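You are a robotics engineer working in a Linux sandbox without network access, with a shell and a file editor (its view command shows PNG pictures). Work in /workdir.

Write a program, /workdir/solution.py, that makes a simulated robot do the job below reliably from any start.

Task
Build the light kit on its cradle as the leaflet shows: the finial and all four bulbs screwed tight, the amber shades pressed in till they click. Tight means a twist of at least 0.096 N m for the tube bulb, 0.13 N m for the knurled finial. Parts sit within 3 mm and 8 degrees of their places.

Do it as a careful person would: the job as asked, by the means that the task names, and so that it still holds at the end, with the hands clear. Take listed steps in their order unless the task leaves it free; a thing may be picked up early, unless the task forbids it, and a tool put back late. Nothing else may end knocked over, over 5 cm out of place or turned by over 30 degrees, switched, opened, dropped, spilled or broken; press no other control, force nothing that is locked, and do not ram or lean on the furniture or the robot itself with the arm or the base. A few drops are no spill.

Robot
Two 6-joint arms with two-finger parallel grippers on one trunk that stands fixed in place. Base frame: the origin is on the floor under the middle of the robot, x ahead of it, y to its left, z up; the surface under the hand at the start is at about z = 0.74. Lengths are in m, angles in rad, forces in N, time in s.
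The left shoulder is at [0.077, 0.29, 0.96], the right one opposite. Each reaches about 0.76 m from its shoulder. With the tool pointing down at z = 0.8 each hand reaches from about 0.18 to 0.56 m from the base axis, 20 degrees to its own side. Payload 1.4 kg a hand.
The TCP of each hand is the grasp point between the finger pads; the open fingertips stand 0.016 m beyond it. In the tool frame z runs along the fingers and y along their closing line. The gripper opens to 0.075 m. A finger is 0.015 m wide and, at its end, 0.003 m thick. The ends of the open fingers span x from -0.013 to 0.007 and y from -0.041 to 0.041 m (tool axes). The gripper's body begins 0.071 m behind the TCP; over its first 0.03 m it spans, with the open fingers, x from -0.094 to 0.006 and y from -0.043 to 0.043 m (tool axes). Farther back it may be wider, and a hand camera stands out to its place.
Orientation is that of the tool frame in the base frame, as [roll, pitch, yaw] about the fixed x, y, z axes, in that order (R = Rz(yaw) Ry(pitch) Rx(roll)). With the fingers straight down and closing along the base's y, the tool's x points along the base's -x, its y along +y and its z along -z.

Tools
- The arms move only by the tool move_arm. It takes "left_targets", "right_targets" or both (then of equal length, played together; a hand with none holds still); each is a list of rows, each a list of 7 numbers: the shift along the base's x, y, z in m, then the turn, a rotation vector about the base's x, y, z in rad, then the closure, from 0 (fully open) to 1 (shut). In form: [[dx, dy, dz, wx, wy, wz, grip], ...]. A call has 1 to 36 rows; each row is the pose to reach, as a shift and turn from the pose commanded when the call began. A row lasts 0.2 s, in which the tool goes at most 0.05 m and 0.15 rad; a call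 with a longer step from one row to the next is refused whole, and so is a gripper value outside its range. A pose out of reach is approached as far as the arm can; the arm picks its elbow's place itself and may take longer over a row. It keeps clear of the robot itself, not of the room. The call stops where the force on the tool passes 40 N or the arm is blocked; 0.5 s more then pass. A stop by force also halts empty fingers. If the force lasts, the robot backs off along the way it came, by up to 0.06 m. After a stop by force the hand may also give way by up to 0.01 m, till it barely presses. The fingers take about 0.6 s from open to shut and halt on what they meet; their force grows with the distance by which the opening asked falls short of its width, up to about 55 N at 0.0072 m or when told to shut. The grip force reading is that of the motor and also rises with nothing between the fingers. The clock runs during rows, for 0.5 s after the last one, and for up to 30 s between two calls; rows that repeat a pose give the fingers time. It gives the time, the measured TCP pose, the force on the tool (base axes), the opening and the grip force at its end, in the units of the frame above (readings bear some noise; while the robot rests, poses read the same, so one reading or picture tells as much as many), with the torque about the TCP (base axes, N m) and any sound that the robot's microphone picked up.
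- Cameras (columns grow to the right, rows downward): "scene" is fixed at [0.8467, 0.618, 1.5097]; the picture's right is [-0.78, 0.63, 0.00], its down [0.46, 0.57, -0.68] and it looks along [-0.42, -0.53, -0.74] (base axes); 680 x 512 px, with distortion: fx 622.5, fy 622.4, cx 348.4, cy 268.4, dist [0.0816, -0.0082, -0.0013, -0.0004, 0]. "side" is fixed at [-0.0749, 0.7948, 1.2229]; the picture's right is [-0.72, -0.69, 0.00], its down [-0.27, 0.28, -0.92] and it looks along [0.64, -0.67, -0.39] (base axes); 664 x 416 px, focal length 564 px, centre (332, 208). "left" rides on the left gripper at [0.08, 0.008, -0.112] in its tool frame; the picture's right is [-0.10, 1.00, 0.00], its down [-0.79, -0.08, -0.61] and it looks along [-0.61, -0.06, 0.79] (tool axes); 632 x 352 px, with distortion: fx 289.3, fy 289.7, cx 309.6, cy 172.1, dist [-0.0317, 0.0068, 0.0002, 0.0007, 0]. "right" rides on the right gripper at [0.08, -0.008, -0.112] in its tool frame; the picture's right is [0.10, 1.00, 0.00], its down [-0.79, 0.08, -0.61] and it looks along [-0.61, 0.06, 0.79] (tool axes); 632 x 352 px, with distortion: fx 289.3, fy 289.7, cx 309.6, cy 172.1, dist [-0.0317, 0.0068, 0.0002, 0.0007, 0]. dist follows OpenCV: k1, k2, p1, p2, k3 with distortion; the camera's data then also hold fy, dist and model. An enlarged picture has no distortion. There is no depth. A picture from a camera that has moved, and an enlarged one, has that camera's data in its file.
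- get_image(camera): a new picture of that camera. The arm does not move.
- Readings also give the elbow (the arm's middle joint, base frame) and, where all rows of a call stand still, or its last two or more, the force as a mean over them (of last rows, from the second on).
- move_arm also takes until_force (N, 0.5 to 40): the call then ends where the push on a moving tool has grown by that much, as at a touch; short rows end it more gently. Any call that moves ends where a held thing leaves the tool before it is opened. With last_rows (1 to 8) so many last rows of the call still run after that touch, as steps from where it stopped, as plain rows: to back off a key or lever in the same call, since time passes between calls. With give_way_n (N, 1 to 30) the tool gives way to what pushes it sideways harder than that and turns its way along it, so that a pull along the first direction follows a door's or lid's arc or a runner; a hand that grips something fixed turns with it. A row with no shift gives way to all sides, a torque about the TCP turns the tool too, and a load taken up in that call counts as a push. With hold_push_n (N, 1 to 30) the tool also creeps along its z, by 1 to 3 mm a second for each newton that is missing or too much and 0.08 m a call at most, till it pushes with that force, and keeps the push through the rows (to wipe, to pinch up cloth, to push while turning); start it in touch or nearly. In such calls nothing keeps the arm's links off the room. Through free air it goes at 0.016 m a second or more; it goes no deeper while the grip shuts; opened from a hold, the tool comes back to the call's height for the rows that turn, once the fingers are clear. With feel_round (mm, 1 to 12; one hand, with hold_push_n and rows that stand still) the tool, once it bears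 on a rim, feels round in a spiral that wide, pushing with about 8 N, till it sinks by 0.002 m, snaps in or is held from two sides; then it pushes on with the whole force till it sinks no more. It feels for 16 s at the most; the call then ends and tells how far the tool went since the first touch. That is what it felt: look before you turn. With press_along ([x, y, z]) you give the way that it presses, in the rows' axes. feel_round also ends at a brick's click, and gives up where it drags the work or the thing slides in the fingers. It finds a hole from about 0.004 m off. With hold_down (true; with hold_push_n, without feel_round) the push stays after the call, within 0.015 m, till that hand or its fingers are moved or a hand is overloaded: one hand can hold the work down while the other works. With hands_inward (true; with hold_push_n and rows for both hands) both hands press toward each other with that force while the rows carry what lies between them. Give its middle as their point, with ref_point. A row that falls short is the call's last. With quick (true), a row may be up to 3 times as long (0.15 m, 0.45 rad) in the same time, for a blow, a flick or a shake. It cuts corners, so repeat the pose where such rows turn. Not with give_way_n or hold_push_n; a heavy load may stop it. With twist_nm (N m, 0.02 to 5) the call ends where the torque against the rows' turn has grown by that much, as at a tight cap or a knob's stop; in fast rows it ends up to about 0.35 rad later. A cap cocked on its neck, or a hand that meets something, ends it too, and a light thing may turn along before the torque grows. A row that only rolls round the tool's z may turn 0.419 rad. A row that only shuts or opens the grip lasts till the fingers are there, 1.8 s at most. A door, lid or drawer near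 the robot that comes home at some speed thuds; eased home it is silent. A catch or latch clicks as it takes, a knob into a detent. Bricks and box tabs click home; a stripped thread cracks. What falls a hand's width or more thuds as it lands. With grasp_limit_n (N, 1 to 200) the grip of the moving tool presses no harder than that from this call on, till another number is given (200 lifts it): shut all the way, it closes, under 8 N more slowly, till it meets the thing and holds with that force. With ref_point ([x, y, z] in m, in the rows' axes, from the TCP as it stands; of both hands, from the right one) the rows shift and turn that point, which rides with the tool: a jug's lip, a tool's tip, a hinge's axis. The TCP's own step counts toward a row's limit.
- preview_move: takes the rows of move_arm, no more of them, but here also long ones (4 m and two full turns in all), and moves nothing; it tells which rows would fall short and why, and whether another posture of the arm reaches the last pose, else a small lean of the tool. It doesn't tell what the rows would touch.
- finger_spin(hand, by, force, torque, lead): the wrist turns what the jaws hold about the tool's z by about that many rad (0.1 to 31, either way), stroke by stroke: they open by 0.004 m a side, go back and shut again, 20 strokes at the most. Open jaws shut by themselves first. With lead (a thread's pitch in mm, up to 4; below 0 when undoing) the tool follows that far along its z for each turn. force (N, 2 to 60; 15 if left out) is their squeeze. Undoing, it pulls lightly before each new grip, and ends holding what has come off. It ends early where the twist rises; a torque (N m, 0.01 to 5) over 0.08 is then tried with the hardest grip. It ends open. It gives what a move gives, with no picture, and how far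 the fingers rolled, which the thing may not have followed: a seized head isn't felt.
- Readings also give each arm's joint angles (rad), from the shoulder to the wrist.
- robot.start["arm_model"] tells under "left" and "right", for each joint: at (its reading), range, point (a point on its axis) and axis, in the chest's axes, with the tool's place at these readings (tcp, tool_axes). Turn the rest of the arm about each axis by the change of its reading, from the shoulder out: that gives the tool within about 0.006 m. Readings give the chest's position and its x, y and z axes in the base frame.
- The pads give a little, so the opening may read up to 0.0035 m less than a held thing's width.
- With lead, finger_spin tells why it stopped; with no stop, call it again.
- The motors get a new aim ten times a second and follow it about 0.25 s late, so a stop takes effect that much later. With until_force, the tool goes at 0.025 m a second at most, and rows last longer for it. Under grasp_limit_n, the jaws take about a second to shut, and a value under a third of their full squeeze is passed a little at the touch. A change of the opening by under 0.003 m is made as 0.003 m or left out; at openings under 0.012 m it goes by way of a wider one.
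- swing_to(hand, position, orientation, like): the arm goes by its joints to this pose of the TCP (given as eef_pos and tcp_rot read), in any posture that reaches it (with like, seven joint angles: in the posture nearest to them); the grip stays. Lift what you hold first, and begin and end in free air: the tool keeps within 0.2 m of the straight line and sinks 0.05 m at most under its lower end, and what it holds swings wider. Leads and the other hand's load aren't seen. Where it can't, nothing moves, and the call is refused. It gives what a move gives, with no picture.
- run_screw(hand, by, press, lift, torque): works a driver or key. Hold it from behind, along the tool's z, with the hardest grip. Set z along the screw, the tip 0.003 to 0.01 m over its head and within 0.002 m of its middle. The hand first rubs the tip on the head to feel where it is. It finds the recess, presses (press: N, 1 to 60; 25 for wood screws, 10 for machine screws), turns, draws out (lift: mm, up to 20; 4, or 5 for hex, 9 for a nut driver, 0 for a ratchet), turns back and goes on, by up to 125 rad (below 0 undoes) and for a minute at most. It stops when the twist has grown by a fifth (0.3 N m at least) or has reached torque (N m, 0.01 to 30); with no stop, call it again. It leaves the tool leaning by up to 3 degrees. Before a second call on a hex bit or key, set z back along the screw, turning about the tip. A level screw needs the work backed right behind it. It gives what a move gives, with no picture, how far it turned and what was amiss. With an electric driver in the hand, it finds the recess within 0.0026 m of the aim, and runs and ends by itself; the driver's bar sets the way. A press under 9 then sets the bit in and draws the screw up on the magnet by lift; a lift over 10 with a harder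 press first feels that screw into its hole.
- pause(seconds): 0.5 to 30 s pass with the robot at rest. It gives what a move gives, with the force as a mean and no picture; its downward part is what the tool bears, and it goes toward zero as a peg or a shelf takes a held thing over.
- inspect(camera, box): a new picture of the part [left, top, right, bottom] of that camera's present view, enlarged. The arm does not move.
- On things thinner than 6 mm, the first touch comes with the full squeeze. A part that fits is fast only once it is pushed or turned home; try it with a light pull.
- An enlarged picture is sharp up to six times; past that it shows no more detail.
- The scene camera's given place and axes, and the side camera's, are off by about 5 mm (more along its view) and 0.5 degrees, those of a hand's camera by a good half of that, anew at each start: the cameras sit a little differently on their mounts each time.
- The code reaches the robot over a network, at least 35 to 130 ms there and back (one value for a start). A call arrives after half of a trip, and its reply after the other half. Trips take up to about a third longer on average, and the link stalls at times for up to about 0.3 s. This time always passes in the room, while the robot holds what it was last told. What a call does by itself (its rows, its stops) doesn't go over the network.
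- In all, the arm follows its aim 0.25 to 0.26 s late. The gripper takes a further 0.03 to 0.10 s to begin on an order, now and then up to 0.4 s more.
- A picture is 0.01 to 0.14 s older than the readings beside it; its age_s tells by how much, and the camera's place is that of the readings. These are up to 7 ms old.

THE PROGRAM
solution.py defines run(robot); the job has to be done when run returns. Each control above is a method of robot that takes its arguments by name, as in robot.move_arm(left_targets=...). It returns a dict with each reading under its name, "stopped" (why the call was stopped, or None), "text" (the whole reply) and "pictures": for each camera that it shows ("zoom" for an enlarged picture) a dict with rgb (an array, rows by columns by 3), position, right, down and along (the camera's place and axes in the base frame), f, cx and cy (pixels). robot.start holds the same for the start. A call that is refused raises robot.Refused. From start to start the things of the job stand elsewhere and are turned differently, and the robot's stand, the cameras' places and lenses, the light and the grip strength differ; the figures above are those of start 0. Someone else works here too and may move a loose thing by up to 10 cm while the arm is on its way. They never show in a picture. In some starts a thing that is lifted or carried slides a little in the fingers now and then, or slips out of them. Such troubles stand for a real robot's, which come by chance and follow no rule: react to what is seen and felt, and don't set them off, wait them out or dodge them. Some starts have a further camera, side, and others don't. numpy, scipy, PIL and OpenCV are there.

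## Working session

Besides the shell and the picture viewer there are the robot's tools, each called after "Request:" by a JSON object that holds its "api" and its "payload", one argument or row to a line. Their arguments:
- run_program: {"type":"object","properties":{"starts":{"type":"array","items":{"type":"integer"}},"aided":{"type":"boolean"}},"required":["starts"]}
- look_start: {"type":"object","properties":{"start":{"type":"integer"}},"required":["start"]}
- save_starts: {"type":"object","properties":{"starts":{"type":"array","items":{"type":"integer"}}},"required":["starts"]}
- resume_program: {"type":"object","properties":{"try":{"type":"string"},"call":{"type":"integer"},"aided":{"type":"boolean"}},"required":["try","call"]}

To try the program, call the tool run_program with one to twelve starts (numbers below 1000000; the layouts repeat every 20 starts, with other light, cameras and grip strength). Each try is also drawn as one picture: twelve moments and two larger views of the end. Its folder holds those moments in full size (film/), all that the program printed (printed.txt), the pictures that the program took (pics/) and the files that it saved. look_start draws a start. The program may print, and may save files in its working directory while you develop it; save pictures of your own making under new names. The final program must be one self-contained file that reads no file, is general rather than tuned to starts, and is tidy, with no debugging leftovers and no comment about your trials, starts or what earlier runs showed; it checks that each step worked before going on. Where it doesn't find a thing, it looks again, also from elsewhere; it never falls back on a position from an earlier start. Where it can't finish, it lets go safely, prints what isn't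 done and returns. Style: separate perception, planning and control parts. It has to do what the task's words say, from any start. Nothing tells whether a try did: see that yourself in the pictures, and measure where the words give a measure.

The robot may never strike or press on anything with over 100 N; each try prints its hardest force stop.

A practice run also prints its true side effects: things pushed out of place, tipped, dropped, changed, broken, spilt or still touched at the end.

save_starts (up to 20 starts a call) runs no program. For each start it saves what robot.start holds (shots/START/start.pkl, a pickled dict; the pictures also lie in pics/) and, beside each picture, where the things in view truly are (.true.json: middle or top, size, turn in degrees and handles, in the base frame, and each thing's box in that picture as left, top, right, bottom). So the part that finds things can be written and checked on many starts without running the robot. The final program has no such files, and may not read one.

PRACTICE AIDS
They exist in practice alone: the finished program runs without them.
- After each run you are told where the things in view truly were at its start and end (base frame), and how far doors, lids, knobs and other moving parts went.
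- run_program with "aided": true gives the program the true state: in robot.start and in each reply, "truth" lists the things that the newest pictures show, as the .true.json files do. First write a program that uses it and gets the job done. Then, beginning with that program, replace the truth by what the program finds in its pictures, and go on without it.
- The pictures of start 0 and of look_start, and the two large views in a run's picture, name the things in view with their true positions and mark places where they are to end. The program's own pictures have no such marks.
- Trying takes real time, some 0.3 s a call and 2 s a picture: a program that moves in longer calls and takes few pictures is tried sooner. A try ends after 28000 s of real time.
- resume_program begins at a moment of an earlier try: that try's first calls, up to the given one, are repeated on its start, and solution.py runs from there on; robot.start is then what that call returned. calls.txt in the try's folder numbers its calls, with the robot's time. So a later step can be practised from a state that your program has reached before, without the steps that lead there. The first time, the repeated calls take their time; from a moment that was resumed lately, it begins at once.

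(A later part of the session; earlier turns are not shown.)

```bash
cd /workdir && cat dev/s4_belief.py
```

```text
# ============================================================================
# Perception: what the program believes about the kit, the parts and the arms
# ============================================================================
# All poses from here on are in the kit's frame, in which the board's top is z = 0.


def spread(shift_mm, turn_degrees):
    """Standard deviations of a pose; each argument is one number or three."""
    return np.r_[np.broadcast_to(shift_mm, 3) * MM, np.broadcast_to(turn_degrees, 3) * DEG]


class Belief:
    """The joint covariance of small corrections to a set of frames."""

    def __init__(self):
        self.frames, self.cov = [], np.zeros((0, 0))

    def enrol(self, frame, sigma):
        self.frames.append(frame)
        self.cov = block_diag(self.cov, np.diag(np.square(sigma)))
        return np.arange(len(self.cov) - len(sigma), len(self.cov))

    def fade(self, slot, sigma, kept=0.0):
        """Forgets all but the share `kept` of what is known about some corrections."""
        self.cov[slot] *= kept
        self.cov[:, slot] *= kept
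        self.loosen(slot, sigma * np.sqrt(1 - kept ** 2))

    def loosen(self, slot, sigma):
        self.cov[slot, slot] += np.square(sigma)

    def refresh(self):
        for frame in self.frames:
            frame.refresh()

    def correct(self, step):
        for frame in self.frames:
            frame.correct(step[frame.slot])
            frame.refresh()


class Frame:
    """An uncertain pose within a parent frame; its corrections turn it about the point `pivot`."""

    def __init__(self, belief, parent, local, sigma, pivot=(0, 0, 0)):
        self.belief, self.parent, self.local, self.pivot = belief, parent, local, pivot
        self.slot = belief.enrol(self, sigma)
        self.refresh()

    @property
    def above(self):
        return np.eye(4) if self.parent is None else self.parent.pose

    def refresh(self):
        self.pose = self.above @ self.local

    def correct(self, step):
        self.local = shifted(hinge(carry(self.local, self.pivot), step[3:]) @ self.local, step[:3])

    def own_twists(self):
        return twist_map(self.above[:3, :3], carry(self.pose, self.pivot))

    def twists(self):
        """How the frame moves with each of the belief's corrections."""
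        result = np.zeros((6, len(self.belief.cov))) if self.parent is None else self.parent.twists()
        result[:, self.slot] = self.own_twists()
        return result

    def put(self, at, sigma, parent=None, pivot=(0, 0, 0)):
        """Starts afresh from the pose `at`."""
        self.parent, self.pivot = parent, pivot
        self.local = inv(self.above) @ at
        self.belief.fade(self.slot, sigma)
        self.belief.refresh()


class Thing(Frame, Solid):
    """A solid whose pose is estimated. `support` is the share of its outline that the last look confirmed."""

    def __init__(self, belief, kind, at, sigma):
        Solid.__init__(self, kind, at)
        Frame.__init__(self, belief, None, at, sigma)
        self.support, self.mounted = np.nan, False


class BoardFrame(Frame, Board):
    """The board, which may lie a little off its usual place under the kit."""


class Joints(Frame):
    """The tool's pose as the motors read it, corrected for each joint's offset, sag, play and drift."""
    PLAY = 0.004
    DRIFT = np.array([1.0, 1.0, 1.0, 2.0, 2.0, 2.0]) * 0.001
    SAG = np.array([0, 0, 0, 0.012, 0.025, 0])

    def __init__(self, belief, parent, linkage):
        self.linkage, self.angles, self.slack = linkage, linkage.rest, np.zeros(6)
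        self.reading, self.terms = linkage.home, np.zeros((4, 6))
        self.terms[1] = self.SAG
        self.factors = np.array([np.ones(6), linkage.loads(self.angles), self.slack, np.ones(6)])
        sigma = np.r_[np.full(6, 0.025), 0.002 + self.SAG / 2, np.full(6, 0.002), self.DRIFT]
        super().__init__(belief, parent, linkage.home, sigma)

    @property
    def errors(self):
        return (self.factors * self.terms).sum(0)

    def read(self, angles, reading):
        travel, self.angles, self.reading = angles - self.angles, angles, reading
        self.slack = np.clip(self.slack + 2 * travel / self.PLAY, -1, 1)
        self.factors[1:3] = self.linkage.loads(angles), self.slack
        kept = 0.97 * np.exp(-np.abs(travel).sum())
        self.terms[3] *= kept
        self.belief.fade(self.slot[-6:], self.DRIFT, kept)
        self.belief.refresh()

    def refresh(self):
        true, self.points, self.axes = self.linkage.forward(self.angles + self.errors)
        self.local = true @ inv(self.linkage.forward(self.angles)[0]) @ self.reading
        super().refresh()

    def correct(self, step):
        self.terms += step.reshape(4, 6)

    def own_twists(self):
        screws = twist_map(self.above[:3, :3], self.above[:3, 3]) @ np.c_[np.cross(self.points, self.axes), self.axes].T
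        return np.hstack([screws * factor for factor in self.factors])


def read_tool(reply, name):
    return pose(Rotation.from_euler("xyz", reply[name + "_tcp_rot"]).as_matrix(), reply[name + "_eef_pos"])


class Arm:
    """Where an arm's fingers and its camera truly are."""

    def __init__(self, belief, base, name, start):
        chest = pose(nearest_rotation(np.array(start["chest axes"]).T), start["chest position"])
        self.name, self.linkage = name, Linkage(start["arm_model"][name], chest)
        self.given_mount = inv(read_tool(start, name)) @ View(start["pictures"][name]).pose
        self.foot = Frame(belief, base, np.eye(4), spread(5, 0.9), self.linkage.points[0])
        self.joints = Joints(belief, self.foot, self.linkage)
        self.tool = Frame(belief, self.joints, np.eye(4), spread(3, 2.5))
        self.camera = Frame(belief, self.tool, self.given_mount, spread(4, 0.3))
        self.read(start)

    def read(self, reply):
        self.opening = reply[self.name + "_grip_width"]
        self.joints.read(np.array(reply[self.name + "_joint angles"])[Linkage.JOINTS], read_tool(reply, self.name))

    def read_view(self, view):
        self.joints.read(self.joints.angles, view.pose @ inv(self.given_mount))

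    @property
    def shoulder(self):
        return carry(self.foot.pose, self.linkage.points[0])

    def angles_for(self, tools):
        """The joint readings at a stack of true tool poses, leaving out sag; and the elbow's bend."""
        angles, bend = self.linkage.inverse(inv(self.foot.pose) @ tools @ inv(self.tool.local))
        return angles - self.joints.terms[0], bend - self.joints.terms[0, 2]

    def commands_for(self, tools, forces):
        """The poses to command so that the soft arm stands at true tool poses while forces act on the tool."""
        offsets, sag = self.joints.terms[:2]
        commands = []
        for tool, force, angles in zip(tools, forces, self.angles_for(tools)[0]):
            give = sag * self.linkage.loads(angles) + \
                (sag + 1 / Linkage.STIFFNESS) * self.linkage.torques(angles, force @ self.foot.pose[:3, :3])
            error = self.linkage.forward(angles + offsets)[0] @ inv(self.linkage.forward(angles - give)[0])
            commands.append(inv(self.foot.pose @ error) @ tool @ inv(self.tool.local))
        return commands


@dataclass
class Sight:
    """A view, the frame of its camera, some bodies, and a function that predicts their outline in it."""
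    view: View
    camera: Frame
    bodies: list
    predict: callable


def match_outline(sight, cov, narrowing):
    """Finds the edges near one sight's outline.

    Gives, for each body seen: the body, its twists against the camera, the information
    matrix and vector about that twist, and how well each of its points was confirmed.
    """
    view = sight.view
    view.pose = sight.camera.pose
    outline = sight.predict(view)
    if not len(outline):
        return []
    pull = view.pull(outline.points, outline.normals)
    lever, f = np.c_[pull, np.cross(outline.points, pull)], view.f[0]
    twists = {k: sight.bodies[k].twists() - sight.camera.twists() for k in np.unique(outline.owner)}
    doubt = np.zeros(len(outline))
    for k, twist in twists.items():
        own = outline.owner == k
        doubt[own] = np.sqrt(((lever[own] @ (twist @ cov @ twist.T)) * lever[own]).sum(1))
    tolerance = 1 + 0.2 * MM * norm(pull)
    reach = np.maximum(np.minimum(3 * doubt, 0.048 * f) * narrowing, 2 * tolerance)
    offset, weight = find_edges(view, outline, np.minimum(reach, 16))
    confirmed = np.minimum(2 * weight, 1) * (np.abs(offset) < reach / 2)
    weight = 0.4 * weight * (reach <= 16) / (1 + (4 * offset / reach) ** 2)
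    matches = []
    for k, twist in twists.items():
        own = outline.owner == k
        weighted = lever[own].T * weight[own] * np.clip(5 * confirmed[own].mean() - 0.75, 0, 1)
        middle = outline.points[own].mean(0)
        misfit = twist_map(np.eye(3), middle) @ np.c_[np.diag(spread(0.12, 0.2)), np.r_[0.003 * (middle - view.eye), 0, 0, 0]]
        soften = np.linalg.inv(np.eye(6) + weighted @ lever[own] @ misfit @ misfit.T)
        matches.append((sight.bodies[k], twist, soften @ weighted @ lever[own], soften @ weighted @ offset[own],
                        confirmed[own]))
    return matches


def fit(belief, sights, rounds=8):
    """Corrects the belief till the outlines lie on the pictures' edges; tells how well each body was confirmed."""
    prior, total = np.linalg.inv(belief.cov), np.zeros(len(belief.cov))
    for narrowing in np.geomspace(1, 0.1, rounds):
        information, vector, confirmed = prior.copy(), -prior @ total, {}
        for sight in sights:
            for body, twist, matrix, pull, marks in match_outline(sight, belief.cov, narrowing):
                used = np.flatnonzero(twist.any(0))
                information[np.ix_(used, used)] += twist[:, used].T @ matrix @ twist[:, used]
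                vector += twist.T @ pull
                confirmed[body] = np.r_[confirmed.get(body, []), marks]
        step = np.linalg.solve(information, vector)
        belief.correct(step)
        total += step
    cov = np.linalg.inv(information)
    belief.cov = (cov + cov.T) / 2
    return confirmed


def snap(belief, sight):
    """Where the outline's place in the picture is too uncertain for `fit`, moves it as a whole onto the best edges.

    The sight's first body stands for all of them.
    """
    view = sight.view
    view.pose = sight.camera.pose
    outline = sight.predict(view)
    if len(outline) < 15:
        return
    point = outline.points[norm(outline.pixels - outline.pixels.mean(0)).argmin()]
    pull = view.pull(np.array([point, point]), np.eye(2))
    lever = np.c_[pull, np.cross(point, pull)] @ (sight.bodies[0].twists() - sight.camera.twists())
    doubt = lever @ belief.cov @ lever.T
    if np.trace(doubt) > 3 ** 2:
        belief.correct(belief.cov @ lever.T @ np.linalg.solve(doubt + np.eye(2), best_shift(view, outline, doubt)))


KIT = [("body", 0 * UP), ("stud", 0 * UP)] + [("socket", spot) for spot in SOCKET_SPOTS]


class Scene:
    """The kit, its parts and the two arms, kept up to date from readings and pictures."""
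    FIXED = spread(0.05, 0.05)
    AHEAD = np.array([0.5, 0, 0.74 - TABLE])    # the frame's origin in the base frame, till the kit is found

    def __init__(self, robot):
        self.robot, self.belief = robot, Belief()
        self.base = Frame(self.belief, None, pose(p=-self.AHEAD), self.FIXED)
        self.arms = {name: Arm(self.belief, self.base, name, robot.start) for name in ("left", "right")}
        self.board = BoardFrame(self.belief, None, np.eye(4), spread((0.5, 0.5, 0.05), (0.02, 0.02, 0.1)))
        self.things = []
        self.lost = []      # spots near which a part went missing

    def add(self, kind, at, sigma):
        self.things.append(Thing(self.belief, kind, at, sigma))
        return self.things[-1]

    def forget(self, part):
        if part in self.things:
            self.things.remove(part)
            self.lost += [part.middle * (1, 1, 0)] * (part.kind in PARTS)

    def loose(self, kind):
        return [thing for thing in self.things if thing.kind == kind and not thing.mounted]

    def attach(self, arm, part, height):
        """Lets a part ride with the fingers, which have centred it at some height above its foot."""
        local, pivot = inv(arm.tool.pose) @ part.pose, UP * height
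        local = hinge(carry(local, pivot), between(local[:3, 2], unit(local[:3, 2] * (1, 0, 1)))) @ local
        local = shifted(local, -carry(local, pivot) * (0, 1, 0))
        part.put(arm.tool.pose @ local, spread((0.7, 0.4, 0.7), (0.4, 1.5, 0.4)), arm.tool, pivot)

    def without(self, part):
        return [thing for thing in self.things if thing is not part]

    def missing(self):
        """The kinds of which not all parts are accounted for."""
        return [kind for kind, count in PARTS.items() if sum(thing.kind == kind for thing in self.things) < count]

    def read(self, reply):
        for arm in self.arms.values():
            arm.read(reply)

    def hidden(self, view, points):
        return np.any([hand_cover(arm.tool.pose, arm.opening)(view, points) for arm in self.arms.values()], 0)

    def picture(self, arm, box=None):
        reply = self.robot.get_image(camera=arm.name) if box is None else \
            self.robot.inspect(camera=arm.name, box=[int(side) for side in box])
        view = View(next(iter(reply["pictures"].values())))
        view.call = self.robot.calls  # DEV
        arm.read_view(view)
        view.pose = arm.camera.pose
        return view

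    def close_up(self, arm, view, points):
        """An enlarged picture of the part of `view` that shows some points."""
        pixels = view.project(points)
        half = np.clip((np.ptp(pixels, axis=0) / view.size).max() * 0.7, 0.1, 0.5) * view.size
        middle = np.clip((pixels.min(0) + pixels.max(0)) / 2, half, view.size - half)
        return self.picture(arm, np.r_[middle - half, middle + half])

    def sight(self, arm, view, bodies):
        return Sight(view, arm.camera, bodies,
                     lambda seen: predict_outline(seen, bodies, self.things, self.board, self.hidden))

    def rate(self, view, solid, motions, others, slack=0.5 * MM):
        """How well a view shows a solid, up to 1, after each of a stack of motions; about 0.08 is mere chance."""
        blur = max(1.5, slack * view.f[0] / norm(solid.middle - view.eye))
        strides = np.round((carry(motions, solid.middle) - solid.middle) / (9 * MM)) * 9 * MM
        hits, points = np.zeros((2, len(motions)))
        for stride in np.unique(strides, axis=0):
            own, near = (strides == stride).all(1), Solid(solid.kind, shifted(solid.pose, stride))
            outline = predict_outline(view, [near], others + [near], self.board, self.hidden, spacing=4.0)
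            hits[own], points[own] = sharpness(view, outline, motions[own] @ pose(p=-stride), blur, solid.shape.clear)
        return 0.08 + (hits - 0.08 * points) / (points.max() + 10)

    def track(self, view, part, motions):
        """Moves a part by the one of some motions after which the view shows it clearly better, if there is one."""
        travel = norm(carry(motions, part.points) - part.points).mean(1)
        scores = self.rate(view, part, motions, self.without(part)) - travel - 0.3 * norm(rotvec(motions[:, :3, :3]))
        DEV.sought(part, scores, travel < 1.5 * MM, motions)  # DEV
        if scores.max() > scores[travel < 1.5 * MM].max() + 0.03:
            part.put(motions[scores.argmax()] @ part.pose, spread(1.2, 1.5), part.parent, part.pivot)

    def align(self, arm, views, part=None):
        """Fits everything to some views that were taken from one place."""
        sights = [self.sight(arm, view, [self.board] + self.things) for view in views]
        confirmed = fit(self.belief, sights)
        for thing in self.things:
            marks = confirmed.get(thing, [])
            thing.support = np.mean(marks) if len(marks) >= 15 else np.nan
        DEV.looked(self, arm, sights, confirmed, part)  # DEV
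        for view in views:
            view.pose = arm.camera.pose

    def in_view(self, view, solid, others):
        """The share of a solid's outline that a view can show."""
        whole = predict_outline(view, [solid], [solid], self.board, margin=-2000)
        return len(predict_outline(view, [solid], others + [solid], self.board, self.hidden)) / max(len(whole), 1)

    def look(self, arm, part=None, motions=None):
        """Fits everything to a new picture, and to an enlarged one of a part, which may have made one of `motions`."""
        views = [self.picture(arm)]
        snap(self.belief, self.sight(arm, views[0], [self.board] + self.things))
        views[0].pose = arm.camera.pose
        if motions is not None:
            self.track(views[0], part, motions)
        if part is not None:
            views.append(self.close_up(arm, views[0], part.points))
        self.align(arm, views, part)
        return views[0]

    def audit(self, arm, view):
        """Forgets the loose things that the last look didn't confirm and an enlarged picture doesn't show either."""
        for thing in [t for t in self.things if t.support < 0.15 and not (t.mounted or t.parent)]:
            if self.in_view(view, thing, self.without(thing)) > 0.6:
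                seen = self.close_up(arm, view, thing.points)
                score = self.rate(seen, thing, shifts_within(3 * MM, 0.5 * MM), self.without(thing)).max()
                DEV.say('audit', thing.kind, thing.foot * 1000, 'sup %.2f score %.2f' % (thing.support, score))  # DEV
                if score < 0.14:
                    self.forget(thing)

    def look_at_loose(self, arm, part):
        """Looks at a loose part, which may have been nudged; tells whether it is there."""
        self.belief.loosen(part.slot, spread((0.5, 0.5, 0.1), 0.1 if part.upright else 1))
        self.audit(arm, self.look(arm, part, shifts_within(8 * MM, MM)))
        return part in self.things and part.support > 0.2

    def look_at_mounted(self, arm, part):
        """Looks at a part on the kit, which may sit higher or lower than thought; tells whether it is there."""
        self.belief.loosen(part.slot, spread((0.1, 0.1, 0.5), 0.1))
        self.look(arm, part, pose(p=np.outer(np.arange(-8, 30, 0.5) * MM, UP)))
        return not part.support < 0.2

    def look_at_held(self, arm, part):
        """Looks at a part between the fingers, which may have slid or tipped there."""
        tool = arm.tool.pose
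        self.belief.loosen(part.slot, spread((0.4, 0.1, 0.4), (0.1, 0.6, 0.1)))
        self.look(arm, part, np.array([hinge(tool[:3, 3], tool[:3, 1] * tilt * DEG) @ pose(p=-UP * slide * MM)
                                       for tilt in range(-18, 19, 2) for slide in range(-6, 33)]))

    def look_at_fingers(self, arm):
        """Finds out more about where the hand's camera sits against its fingers."""
        view = self.picture(arm)
        tips = carry(arm.tool.pose, np.array([(0, -45, 16), (0, 45, 16), (-35, 0, -24)]) * MM)
        sights = [Sight(seen, arm.camera, [arm.tool], lambda v: finger_outline(v, arm.tool.pose, arm.opening))
                  for seen in (view, self.close_up(arm, view, tips))]
        fit(self.belief, sights)

    def find_kit(self, arm):
        """Looks for the kit and, if it is in view, makes its frame that of the scene."""
        view = self.picture(arm)
        mask = open_parts(view, [], self.hidden)
        bodies, scores = scan(view, mask, mask, "body", [np.eye(4)], ((-0.25, -0.6), (0.3, 0.6)), lambda spots: 0)
        best, kit, shifts = 0, None, shifts_within(30 * MM, 3 * MM)
        for yaw in np.arange(-45, 45, 3) * DEG:
            guess = bodies[scores.argmax()] @ pose(turn(yaw * UP))
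            solids = [Solid(kind, guess @ pose(p=spot)) for kind, spot in KIT]
            fits = likeness(view, predict_outline(view, solids, solids, Board(guess), spacing=6.0), shifts, 2.5, mask)
            if fits.max() > best:
                best, kit = fits.max(), shifts[fits.argmax()] @ guess
        DEV.say('kit', scores.max(), best, kit[:3, 3] + self.AHEAD, rotvec(kit[:3, :3]) / DEG)  # DEV
        if best < 0.15:
            return False
        self.base.put(inv(kit) @ self.base.pose, spread((25, 25, 8), (0.3, 0.3, 4)), pivot=kit[:3, 3] + self.AHEAD)
        kit_things = [self.add(kind, pose(p=spot), self.FIXED) for kind, spot in KIT]
        for thing in kit_things:
            thing.mounted = True
        self.look(arm)
        self.look(arm, kit_things[0])
        if np.nanmean([0] + [thing.support for thing in kit_things]) > 0.3:
            return True
        self.things = []
        self.base.put(pose(p=-self.AHEAD), self.FIXED)
        return False

    @staticmethod
    def has_room(spot, radius, solids):
        """Whether a circle on the ground is free of the lower parts of some solids."""
        for solid in solids:
            rings = carry(solid.pose, np.outer(np.linspace(0, solid.shape.height, 5), UP))
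            if (norm((rings - spot)[:, :2]) < radius + solid.shape.radius)[rings[:, 2] < 0.035].any():
                return False
        return True

    def refine(self, view, guess, fallen):
        """The solid that a view shows best near a guess, at the same level; and how well the view shows it."""
        chance, level = np.random.default_rng(0), guess.shape.lowest(guess.pose)
        for size in (1, 0.7, 0.4, 0.2) if fallen else (1, 0.3):
            twists = size * spread((2.5, 2.5, 0), (3 if guess.upright else 6) * fallen) * chance.normal(size=(300, 6))
            twists[0] = 0
            motions = shifted(hinge(guess.middle, twists[:, 3:]), twists[:, :3])
            motions = shifted(motions, np.outer(level - guess.shape.lowest(motions @ guess.pose), UP))
            scores = self.rate(view, guess, motions, self.things, 2 * MM * size)
            guess = Solid(guess.kind, motions[scores.argmax()] @ guess.pose)
        outline = predict_outline(view, [guess], self.things + [guess], self.board, self.hidden)
        colours = likeness(view, outline, np.eye(4)[None], max(1.5, MM * view.f[0] / norm(guess.middle - view.eye)))[0]
        DEV.say('   rival', guess.kind, (guess.foot * 1000).round(), guess.axis, '%.2f %.2f' % (scores.max(), colours))  # DEV
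        return guess, scores.max() + colours

    def confirm(self, arm, view, guesses, fallen):
        """Takes an enlarged picture of some rival guesses; if it bears one out, adds that part to the scene."""
        seen = self.close_up(arm, view, np.vstack([guess.points for guess in guesses]))
        guess, score = max((self.refine(seen, guess, fallen) for guess in guesses), key=lambda result: result[1])
        if score < 0.33:
            return False
        known, stand, spot = list(self.things), None, guess.middle * (1, 1, 0)
        if guess.kind in STANDS and not fallen and self.has_room(spot, 0, self.loose(STANDS[guess.kind])):
            stand = self.add(STANDS[guess.kind], pose(p=spot), spread((3, 3, 0.1), 0.1))
        part = self.add(guess.kind, guess.pose, self.FIXED)
        if guess.axis[2] > np.cos(6 * DEG):
            part.put(pose(p=spot + UP * guess.shape.lowest(guess.pose)), spread((3, 3, 0.5), 0.1))
        else:
            part.put(guess.pose, spread((3, 3, 1), 3), pivot=UP * guess.shape.height / 2)
        self.align(arm, [seen], part)
        DEV.tell('   fitted', part)  # DEV
        if stand:
            stand.put(pose(p=part.foot * (1, 1, 0)), spread((1, 1, 0.1), 0.1))
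        if not part.support > 0.45:
            self.things = known
        return part in self.things

    def discover(self, arm, fallen, hints):
        """Adds the missing parts that the camera sees: on the ground, where they may have `fallen`, or as some hints."""
        view = self.look(arm)
        self.audit(arm, view)
        for hint in hints:
            if hint.kind in self.missing() and self.rate(view, hint, shifts_within(2 * MM, MM), self.things).max() > 0.14:
                self.confirm(arm, view, [hint], fallen)
        mask = open_parts(view, self.things, self.hidden)
        strange, region = strange_parts(view, self.board, mask), GROUND if fallen else (BOARD.min(0), BOARD.max(0))
        guesses = Guesses({kind: scan(view, mask, strange, kind, rest_poses(kind, fallen), region, self.board.level)
                           for kind in self.missing()})
        refuted = 0
        while refuted < 6 and (rivals := guesses.rivals(view, self.missing())):
            obstacles = [thing for thing in self.things if thing.kind not in STANDS.values()]
            possible = [guess for guess in rivals if self.has_room(guess.middle, 0.3 * guess.shape.radius, obstacles)
                        and self.in_view(view, guess, self.things) > (0.4 if fallen else 0.6)]
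            DEV.say('rivals', len(rivals), len(possible), '%.2f' % guesses.scores.max())  # DEV
            if possible and possible[0] is rivals[0] and self.confirm(arm, view, possible, fallen):
                guesses.explain(view, open_parts(view, self.things[-1:], self.hidden))
                guesses.drop(self.things[-1])
            else:
                refuted += rivals[0] in possible
                for guess in possible if rivals[0] in possible else rivals[:1]:
                    guesses.drop(guess)
```

```bash
cd /workdir && cat dev/s5_plan.py
```

```text
# ============================================================================
# Planning
# ============================================================================


@dataclass
class Grip:
    """How a kind of part is held."""
    heights: tuple      # mm above its foot at which the pads may meet it, the best first
    floor: float        # mm above its foot under which the fingers stay
    force: float        # N


GRIPS = dict(cap=Grip((5, 3), 1.5, 20), neck=Grip((13,), 3, 18), finial=Grip((9,), 1.5, 60), cup=Grip((8, 4.5), 1.5, 18),
             sleeve=Grip((24, 12), 16, 15), bulb=Grip((46, 58, 35), 25, 20), shade=Grip((78, 65), 30, 45))
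FINGER_ROOM = 7 * MM
THREADS = dict(finial=(1.33 * MM, 0.13), bulb=(2.55 * MM, 0.096))     # pitch, and the twist in N m that is tight
ANGLES = np.arange(-180, 180, 5) * DEG


@dataclass(eq=False)
class Place:
    """Where a part belongs."""
    name: str
    kind: str
    home: np.ndarray        # the part's pose when it is home
    rest: float             # height at which its foot comes to rest, before it is screwed or pressed home
    entries: np.ndarray     # heights at which its foot has to go over or into something
    part: Thing = None      # the part that sits there

    @property
    def foot(self):
        return self.home[:3, 3]

    def at(self, height):
        return shifted(self.home, UP * (height - self.foot[2]))


def leaflet():
    """The places in the order in which they are filled; far sockets first, since the hand reaches over the near ones."""
    centre = {"": 0 * UP}
    sockets = dict(zip(("far right ", "far left ", "near right ", "near left "), SOCKET_SPOTS))
    return [Place(name + kind, kind, pose(p=spot + UP * home * MM), rest * MM, np.array(entries) * MM)
            for kind, spots, home, rest, entries in (
                ("cap", centre, 52, 52, [97.5]), ("neck", centre, 66, 66, [97.5]), ("finial", centre, 88, 95.5, [97.5]),
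                ("cup", sockets, 46, 46, [83.8]), ("sleeve", sockets, 48.2, 48.2, [83.8]),
                ("bulb", sockets, 69, 76.2, [83.8]), ("shade", sockets, 48, 49.2, [146, 59]))
            for name, spot in spots.items()]


def spare_place(kind, at):
    """A place on the board; a part that stands there may have to go onto its stand."""
    stand = SHAPES[STANDS[kind]].height if kind in STANDS and at[2, 2] > 0.9 else -1
    return Place("board", kind, at, at[2, 3], np.array([max(at[2, 3], stand)]))


@dataclass(frozen=True)
class Hold:
    """How the fingers hold a part: at a height above its foot, and leaning from its axis by an angle."""
    kind: str
    height: float
    lean: float

    def setback(self):
        """How far the TCP stays behind that point, so that the fingertips keep off what the part rests on."""
        axes, shape = hand_axes(0, self.lean), SHAPES[self.kind]
        tips = np.array([(7, 0, 16), (-9, 0, 16)]) * MM @ axes.T
        rests = ((-UP, self.height - GRIPS[self.kind].floor * MM, 0.45), (UP, shape.height - self.height - 1.5 * MM, 0.6),
                 (np.array([np.sign(self.lean), 0, 0]), shape.radius - 1.5 * MM, 0.7))
        return max([0] + [((tips @ down).max() - room) / (down @ axes[:, 2])
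                          for down, room, least in rests if down @ axes[:, 2] > least])

    def tool(self, at, spin):
        """The tool's pose about a part at a pose, turned by an angle, or each of several, round the part's axis."""
        axes = hand_axes(spin, self.lean)
        return at @ pose(axes, UP * self.height - axes[..., 2] * self.setback)

    def carrying(self, part, at, spin):
        """The tool's pose that brings the part between its fingers, as it is seen to sit there, to a pose."""
        axes = self.tool(at, spin)[:3, :3]
        axes = turn(between(axes @ part.local[:3, 2], at[:3, 2])) @ axes
        return pose(axes, at[:3, 3] - axes @ part.local[:3, 3])

    def rise(self, at):
        """How far over its grip the hand waits while it looks at a part at a pose."""
        return Solid(self.kind, at).points[:, 2].max() - carry(at, UP * self.height)[2] + 30 * MM


def open_width(kind):
    return min(2 * (SHAPES[kind].radius + FINGER_ROOM), 0.075)


def wire_points(corners, spacing):
    """Points along the lines between all pairs of corners."""
    return np.vstack([np.linspace(a, b, 2 + int(norm(b - a) / spacing)) for a, b in itertools.combinations(corners, 2)])


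def hand_points(opening):
    """Points that stand for the hand, its camera and the wrist, in tool axes."""
    fingers = [wire_points(on_finger(block, side, opening), spacing * MM)
               for block, spacing in zip(FINGER_BLOCKS, (6, 15)) for side in (-1, 1)]
    camera = np.array(list(itertools.product((66, 102), (-24, 24), (-134, -98)))) * MM
    stick = np.array(list(itertools.product((-10, 70), (-14, 14), (-108,)))) * MM
    rail = np.array(list(itertools.product((-80, 7), (-70, 70), (-70,)))) * MM
    return np.vstack(fingers + [wire_points(corners, 12 * MM) for corners in (camera, stick, rail)])


class Relief:
    """How high things stand over each spot of the table, with their sides pushed out by a margin."""
    CORNER, CELLS = np.array([-0.55, -0.85]), (900, 1700)

    def __init__(self, solids, margin):
        x, y = (self.CORNER[k] + np.arange(self.CELLS[k]) * MM for k in (0, 1))
        self.top = np.full(self.CELLS, TABLE, np.float32)
        (near, right), (far, left) = BOARD.min(0) - margin, BOARD.max(0) + margin
        self.top[np.ix_((x > near) & (x < far), (y > right) & (y < left))] = 0
        self.top[:, (y < right - 0.04) | (y > left + 0.08)] = 0.04
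        leaflet = x - (BOARD[:, 0].max() + 0.015 - margin)
        self.top = np.maximum(self.top, np.where(leaflet > 0, np.minimum(0.02 + 2.5 * leaflet, 0.3), TABLE)[:, None],
                              dtype=np.float32)
        discs = []
        for solid in solids:
            r, z = solid.shape.r, solid.shape.z
            share = np.linspace(0, len(r) - 1, 1 + (len(r) - 1) * (1 if solid.upright else 6))
            for radius, height in zip(*(np.interp(share, np.arange(len(r)), values) for values in (r, z))):
                centre = solid.foot + solid.axis * height
                discs.append((centre[2] + radius * norm(solid.axis[:2]), *centre[:2], radius + margin))
        for top, *centre, radius in sorted(discs):
            cv2.circle(self.top, self.cell(np.array(centre))[::-1].tolist(), round(radius / MM), top, -1)

    def cell(self, spots):
        return np.clip(np.round((spots - self.CORNER) / MM).astype(int), 0, np.array(self.CELLS) - 1)

    def headroom(self, tools, points):
        """How far each of a stack of tool poses could sink before one of its points met something."""
        placed = carry(tools, points)
        cell = self.cell(placed[..., :2])
        return (placed[..., 2] - self.top[cell[..., 0], cell[..., 1]]).min(-1)


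def joint_room(arm, tools):
    """How far, in rad, the arm stays from its limits and from a stretched elbow at each of a stack of poses."""
    angles, bend = arm.angles_for(tools)
    low, high = arm.linkage.range.T
    return np.minimum(np.minimum(angles - low, high - angles).min(1), (bend - 0.4) / 2)


def within_limits(arm, tools):
    """A stack of poses, each turned about its TCP as far as is needed to keep the joints off their ends."""
    low, high = arm.linkage.range.T
    tools = np.array(tools)
    for _ in range(5):
        angles = arm.angles_for(tools)[0]
        excess = angles - np.clip(angles, low + 0.05, high - 0.05)
        for k in np.flatnonzero(excess.any(1)):
            axes = arm.linkage.forward(angles[k])[2] @ arm.foot.pose[:3, :3].T
            tools[k] = moved(tools[k], np.r_[0, 0, 0, -0.6 * excess[k] @ axes])
    return tools


class Room:
    """Tells where a hand that is opened for some kind of part fits in between solids."""

    def __init__(self, kind, solids, margin):
        self.tight, self.wide = Relief(solids, margin), Relief(solids, 10 * MM)
        self.points = hand_points(open_width(kind))
        self.bulk = self.points[self.points[:, 2] < -0.045]

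    def costs(self, tools):
        """For a stack of tool poses: from 0 (plenty of room) to 1 (hardly any); inf where the hand doesn't fit."""
        costs = np.where(self.tight.headroom(tools, self.bulk) > 4 * MM, 0.0, np.inf)
        tools, ok = tools[costs == 0], costs == 0
        costs[ok] = np.where(self.tight.headroom(tools, self.points) > 0.5 * MM,
                             np.clip(1 - self.wide.headroom(tools, self.bulk) / (10 * MM), 0, 1), np.inf)
        return costs


class Site:
    """A pose in which a part is taken or set down; `rise` is how far the hand has to go up to get clear of it."""

    def __init__(self, at, room, rise=None):
        self.at, self.room, self.rise, self.known = at, room, rise, {}

    def costs(self, arm, hold):
        """What it costs to work here with each of ANGLES as the spin; inf where it can't be done."""
        if (arm, hold) not in self.known:
            self.known[arm, hold] = costs = np.full(len(ANGLES), np.inf)
            tools = hold.tool(self.at, ANGLES)
            ok = np.flatnonzero((tools[:, 2, 2] < -np.cos(56 * DEG)) & (np.abs(tools[:, 2, 1]) < 0.3))
            if len(ok):
                costs[ok] = self.strain(arm, tools[ok], self.rise or hold.rise(self.at))
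                costs[costs < np.inf] += self.room.costs(tools[costs < np.inf])
        return self.known[arm, hold]

    @staticmethod
    def strain(arm, tools, rise):
        """How awkward each of a stack of tool poses is for an arm."""
        room = np.minimum(joint_room(arm, tools), joint_room(arm, shifted(tools, UP * rise)))
        outward = tools[:, :3, 3] - arm.shoulder
        return np.where(room > 0.08, 5 * np.maximum(0.25 - room, 0) + 0.75 * np.arccos(np.clip(-tools[:, 2, 2], 0, 1)) ** 2
                        + 10 * tools[:, 2, 1] ** 2 + 0.3 * (yaw_of(tools) - np.arctan2(outward[:, 1], outward[:, 0])) ** 2,
                        np.inf)


def widest_sweep(costs):
    """The ends of the longest run of spins that can all be used."""
    runs = [list(run) for usable, run in itertools.groupby(range(len(ANGLES)), lambda k: costs[k] < np.inf) if usable]
    run = max(runs, key=len)
    return ANGLES[run[0]], ANGLES[run[-1]]


@dataclass
class Transfer:
    """How one arm takes a part and sets it down."""
    cost: float
    arm: Arm
    hold: Hold
    take_spin: float
    put_spin: float
    sweep: tuple


@functools.cache
def holds_for(kind):
    """The ways to hold a kind of part, each with its cost."""
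    holds = {Hold(kind, height * MM, lean): 0.5 * rank + 0.5 * (lean < -DEG)
             for rank, height in enumerate(GRIPS[kind].heights) for lean in ANGLES}
    return {hold: cost for hold, cost in holds.items() if hold.setback < 14.5 * MM}


def plan_transfers(arms, kind, source, target, screwed=False):
    """All the ways in which some arms can bring a part from one site to another."""
    tilts = [np.arccos(np.clip(site.at[2, 2], -1, 1)) for site in (source, target)]
    plans = []
    for arm, (hold, cost) in itertools.product(arms, holds_for(kind).items()):
        if max(abs(abs(hold.lean) - tilt) for tilt in tilts) > 56 * DEG:
            continue
        if (put := target.costs(arm, hold)).min() < np.inf and (take := source.costs(arm, hold)).min() < np.inf:
            sweep = widest_sweep(put)
            if not screwed or np.ptp(sweep) > 33 * DEG:
                cost += take.min() + put.min() + (1.5 / np.ptp(sweep) if screwed else 0)
                plans.append(Transfer(cost, arm, hold, ANGLES[take.argmin()], ANGLES[put.argmin()], sweep))
    return plans


def spare_poses(scene, part, lying):
    """Poses in which a part could be left on the board, those between the arms first."""
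    shape, others = part.shape, scene.without(part)
    midway = np.mean([arm.shoulder for arm in scene.arms.values()], 0) + (0.38, 0, 0)
    if part.kind == "bulb" and not lying:
        spots = [thing.foot + UP * HOLDER_FLOOR for thing in others if thing.kind == "holder"]
        spots = [spot for spot in spots if scene.has_room(spot, 0.016, [t for t in others if t.kind != "holder"])]
    else:
        radius = part.bound if lying else shape.radius
        spots = grid(BOARD.min(0) + max(radius, 0.03), BOARD.max(0) - max(radius, 0.03), 0.02 if lying else 0.015)
        spots = [spot for spot in spots if scene.has_room(spot, radius + 0.014, others)]
    spots = sorted(spots, key=lambda spot: norm(spot - midway))[:80]
    if lying:
        return [shape.resting(spot, np.pi / 2, direction) for spot in spots for direction in ANGLES[::6]]
    return [pose(p=spot) for spot in spots]


def plan_supply(scene, place, active, margin):
    """Which loose part to bring where next to fill a place: the part, the place it goes to, and the transfer; or None.

    A part that can't be brought there in one go is stood on the board first, or laid there the right way round.
    """
    kind, arms, screwed = place.kind, list(scene.arms.values()), place.kind in THREADS
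    parts = [part for part in scene.loose(kind) if norm((part.foot - place.foot)[:2]) < 0.03] or scene.loose(kind)
    sources = {part: Site(part.pose, Room(kind, scene.without(part), margin)) for part in parts}
    room = sources[parts[0]].room if len(parts) == 1 else Room(kind, scene.things, margin)
    target = Site(place.at(place.rest), room, place.entries[0] - place.rest + 0.03)
    options = [(plan.cost + 0.3 * (plan.arm is not active) - 3 * norm(part.foot - plan.arm.shoulder), part, place, plan)
               for part in parts for plan in plan_transfers(arms, kind, sources[part], target, screwed)]
    for part in parts:
        if options or all(sources[part].costs(arm, hold).min() == np.inf for arm in arms for hold in holds_for(kind)):
            continue
        stages = {target: 0.0}
        for lying in (False, True):
            onward = dict(list(stages.items())[:7])
            for at in [] if options else spare_poses(scene, part, lying):
                spare = Site(at, sources[part].room)
                rest = [plan.cost + cost for site, cost in onward.items()
                        for plan in plan_transfers(arms, kind, spare, site, screwed and site is target)]
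                if rest:
                    stages[spare] = min(rest) + 1
                    options += [(plan.cost + min(rest), part, spare_place(kind, at), plan)
                                for plan in plan_transfers(arms, kind, sources[part], spare)]
                if len({id(option[2].home) for option in options}) >= 8:
                    break
    return min(options, key=lambda option: option[0])[1:] if options else None


def plan_work(scene, place, active, margin):
    """The best way to grip the part at a place in order to screw or press it home, or None."""
    at, room = place.at(place.part.foot[2]), Room(place.kind, scene.without(place.part), margin)
    plans = plan_transfers(scene.arms.values(), place.kind, Site(at, room), Site(at, room, 0.01), place.kind in THREADS)
    return min(plans, key=lambda plan: plan.cost + (plan.arm is not active), default=None)


def yaw_of(tool):
    return np.arctan2(-tool[..., 0, 1], tool[..., 1, 1])


def blend(start, goal, shares):
    """Poses between two others; the yaw never passes through the backward direction."""
    yaws = yaw_of(start), yaw_of(goal)
    a, b = (turn(-yaw * UP) @ T[:3, :3] for yaw, T in zip(yaws, (start, goal)))
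    shares = np.asarray(shares)[:, None]
    axes = turn((yaws[0] + shares * (yaws[1] - yaws[0])) * UP) @ turn(shares * rotvec(b @ a.T)) @ a
    return pose(axes, start[:3, 3] + shares * (goal[:3, 3] - start[:3, 3]))


def plan_route(start, goal, points, relief):
    """Poses that lead straight up from `start`, in a low arch over a relief, and straight down to `goal`."""
    shares = np.linspace(0, 1, 60)
    route = blend(start, goal, shares)
    needed = route[:, 2, 3] + np.maximum(30 * MM - relief.headroom(route, points), 0)
    corners = np.vstack([np.c_[shares, needed], (0.5, -10)])
    arch = np.sort(ConvexHull(corners).vertices)[:-1]
    route[:, 2, 3] = np.interp(shares, *corners[arch].T)
    return np.concatenate([[start], route, [goal]])


def pace(route, speed, turning):
    """Poses along a route, one for each row: at most `speed` m and `turning` rad apart, slower at its ends."""
    steps = np.array([gap(a, b) for a, b in zip(route, route[1:])])
    clock = np.r_[0, np.cumsum(np.maximum(norm(steps[:, :3]) / speed, norm(steps[:, 3:]) / turning) + 1e-9)]
    rows = np.arange(int(np.ceil(clock[-1] + 1.5 * min(clock[-1] / 2, 1) ** 2)))
    pushes = np.minimum(np.minimum(rows + 1.5, rows[::-1] + 1.5) / 3, 1)
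    times = np.cumsum(pushes) / pushes.sum() * clock[-1]
    index = np.minimum(np.searchsorted(clock, times) - 1, len(steps) - 1)
    return np.array([moved(route[k], steps[k] * (t - clock[k]) / (clock[k + 1] - clock[k])) for k, t in zip(index, times)])


def viewpoint(arm, spot, swing=0.0):
    """A pose, high over everything, from which the hand's camera sees a spot on the ground; or None."""
    outward = spot - arm.shoulder
    for back, lean in itertools.product((0, 0.05, 0.1, 0.2), np.arange(0, 26, 5) * DEG):
        axes = hand_axes(np.arctan2(outward[1], outward[0]) + swing, lean)
        place = spot - axes @ (-0.07, 0, 0.22) - back * unit(outward * (1, 1, 0))
        tool = pose(axes, np.r_[place[:2], 0.21])
        if joint_room(arm, tool[None])[0] > 0.1:
            return tool
    return None
```

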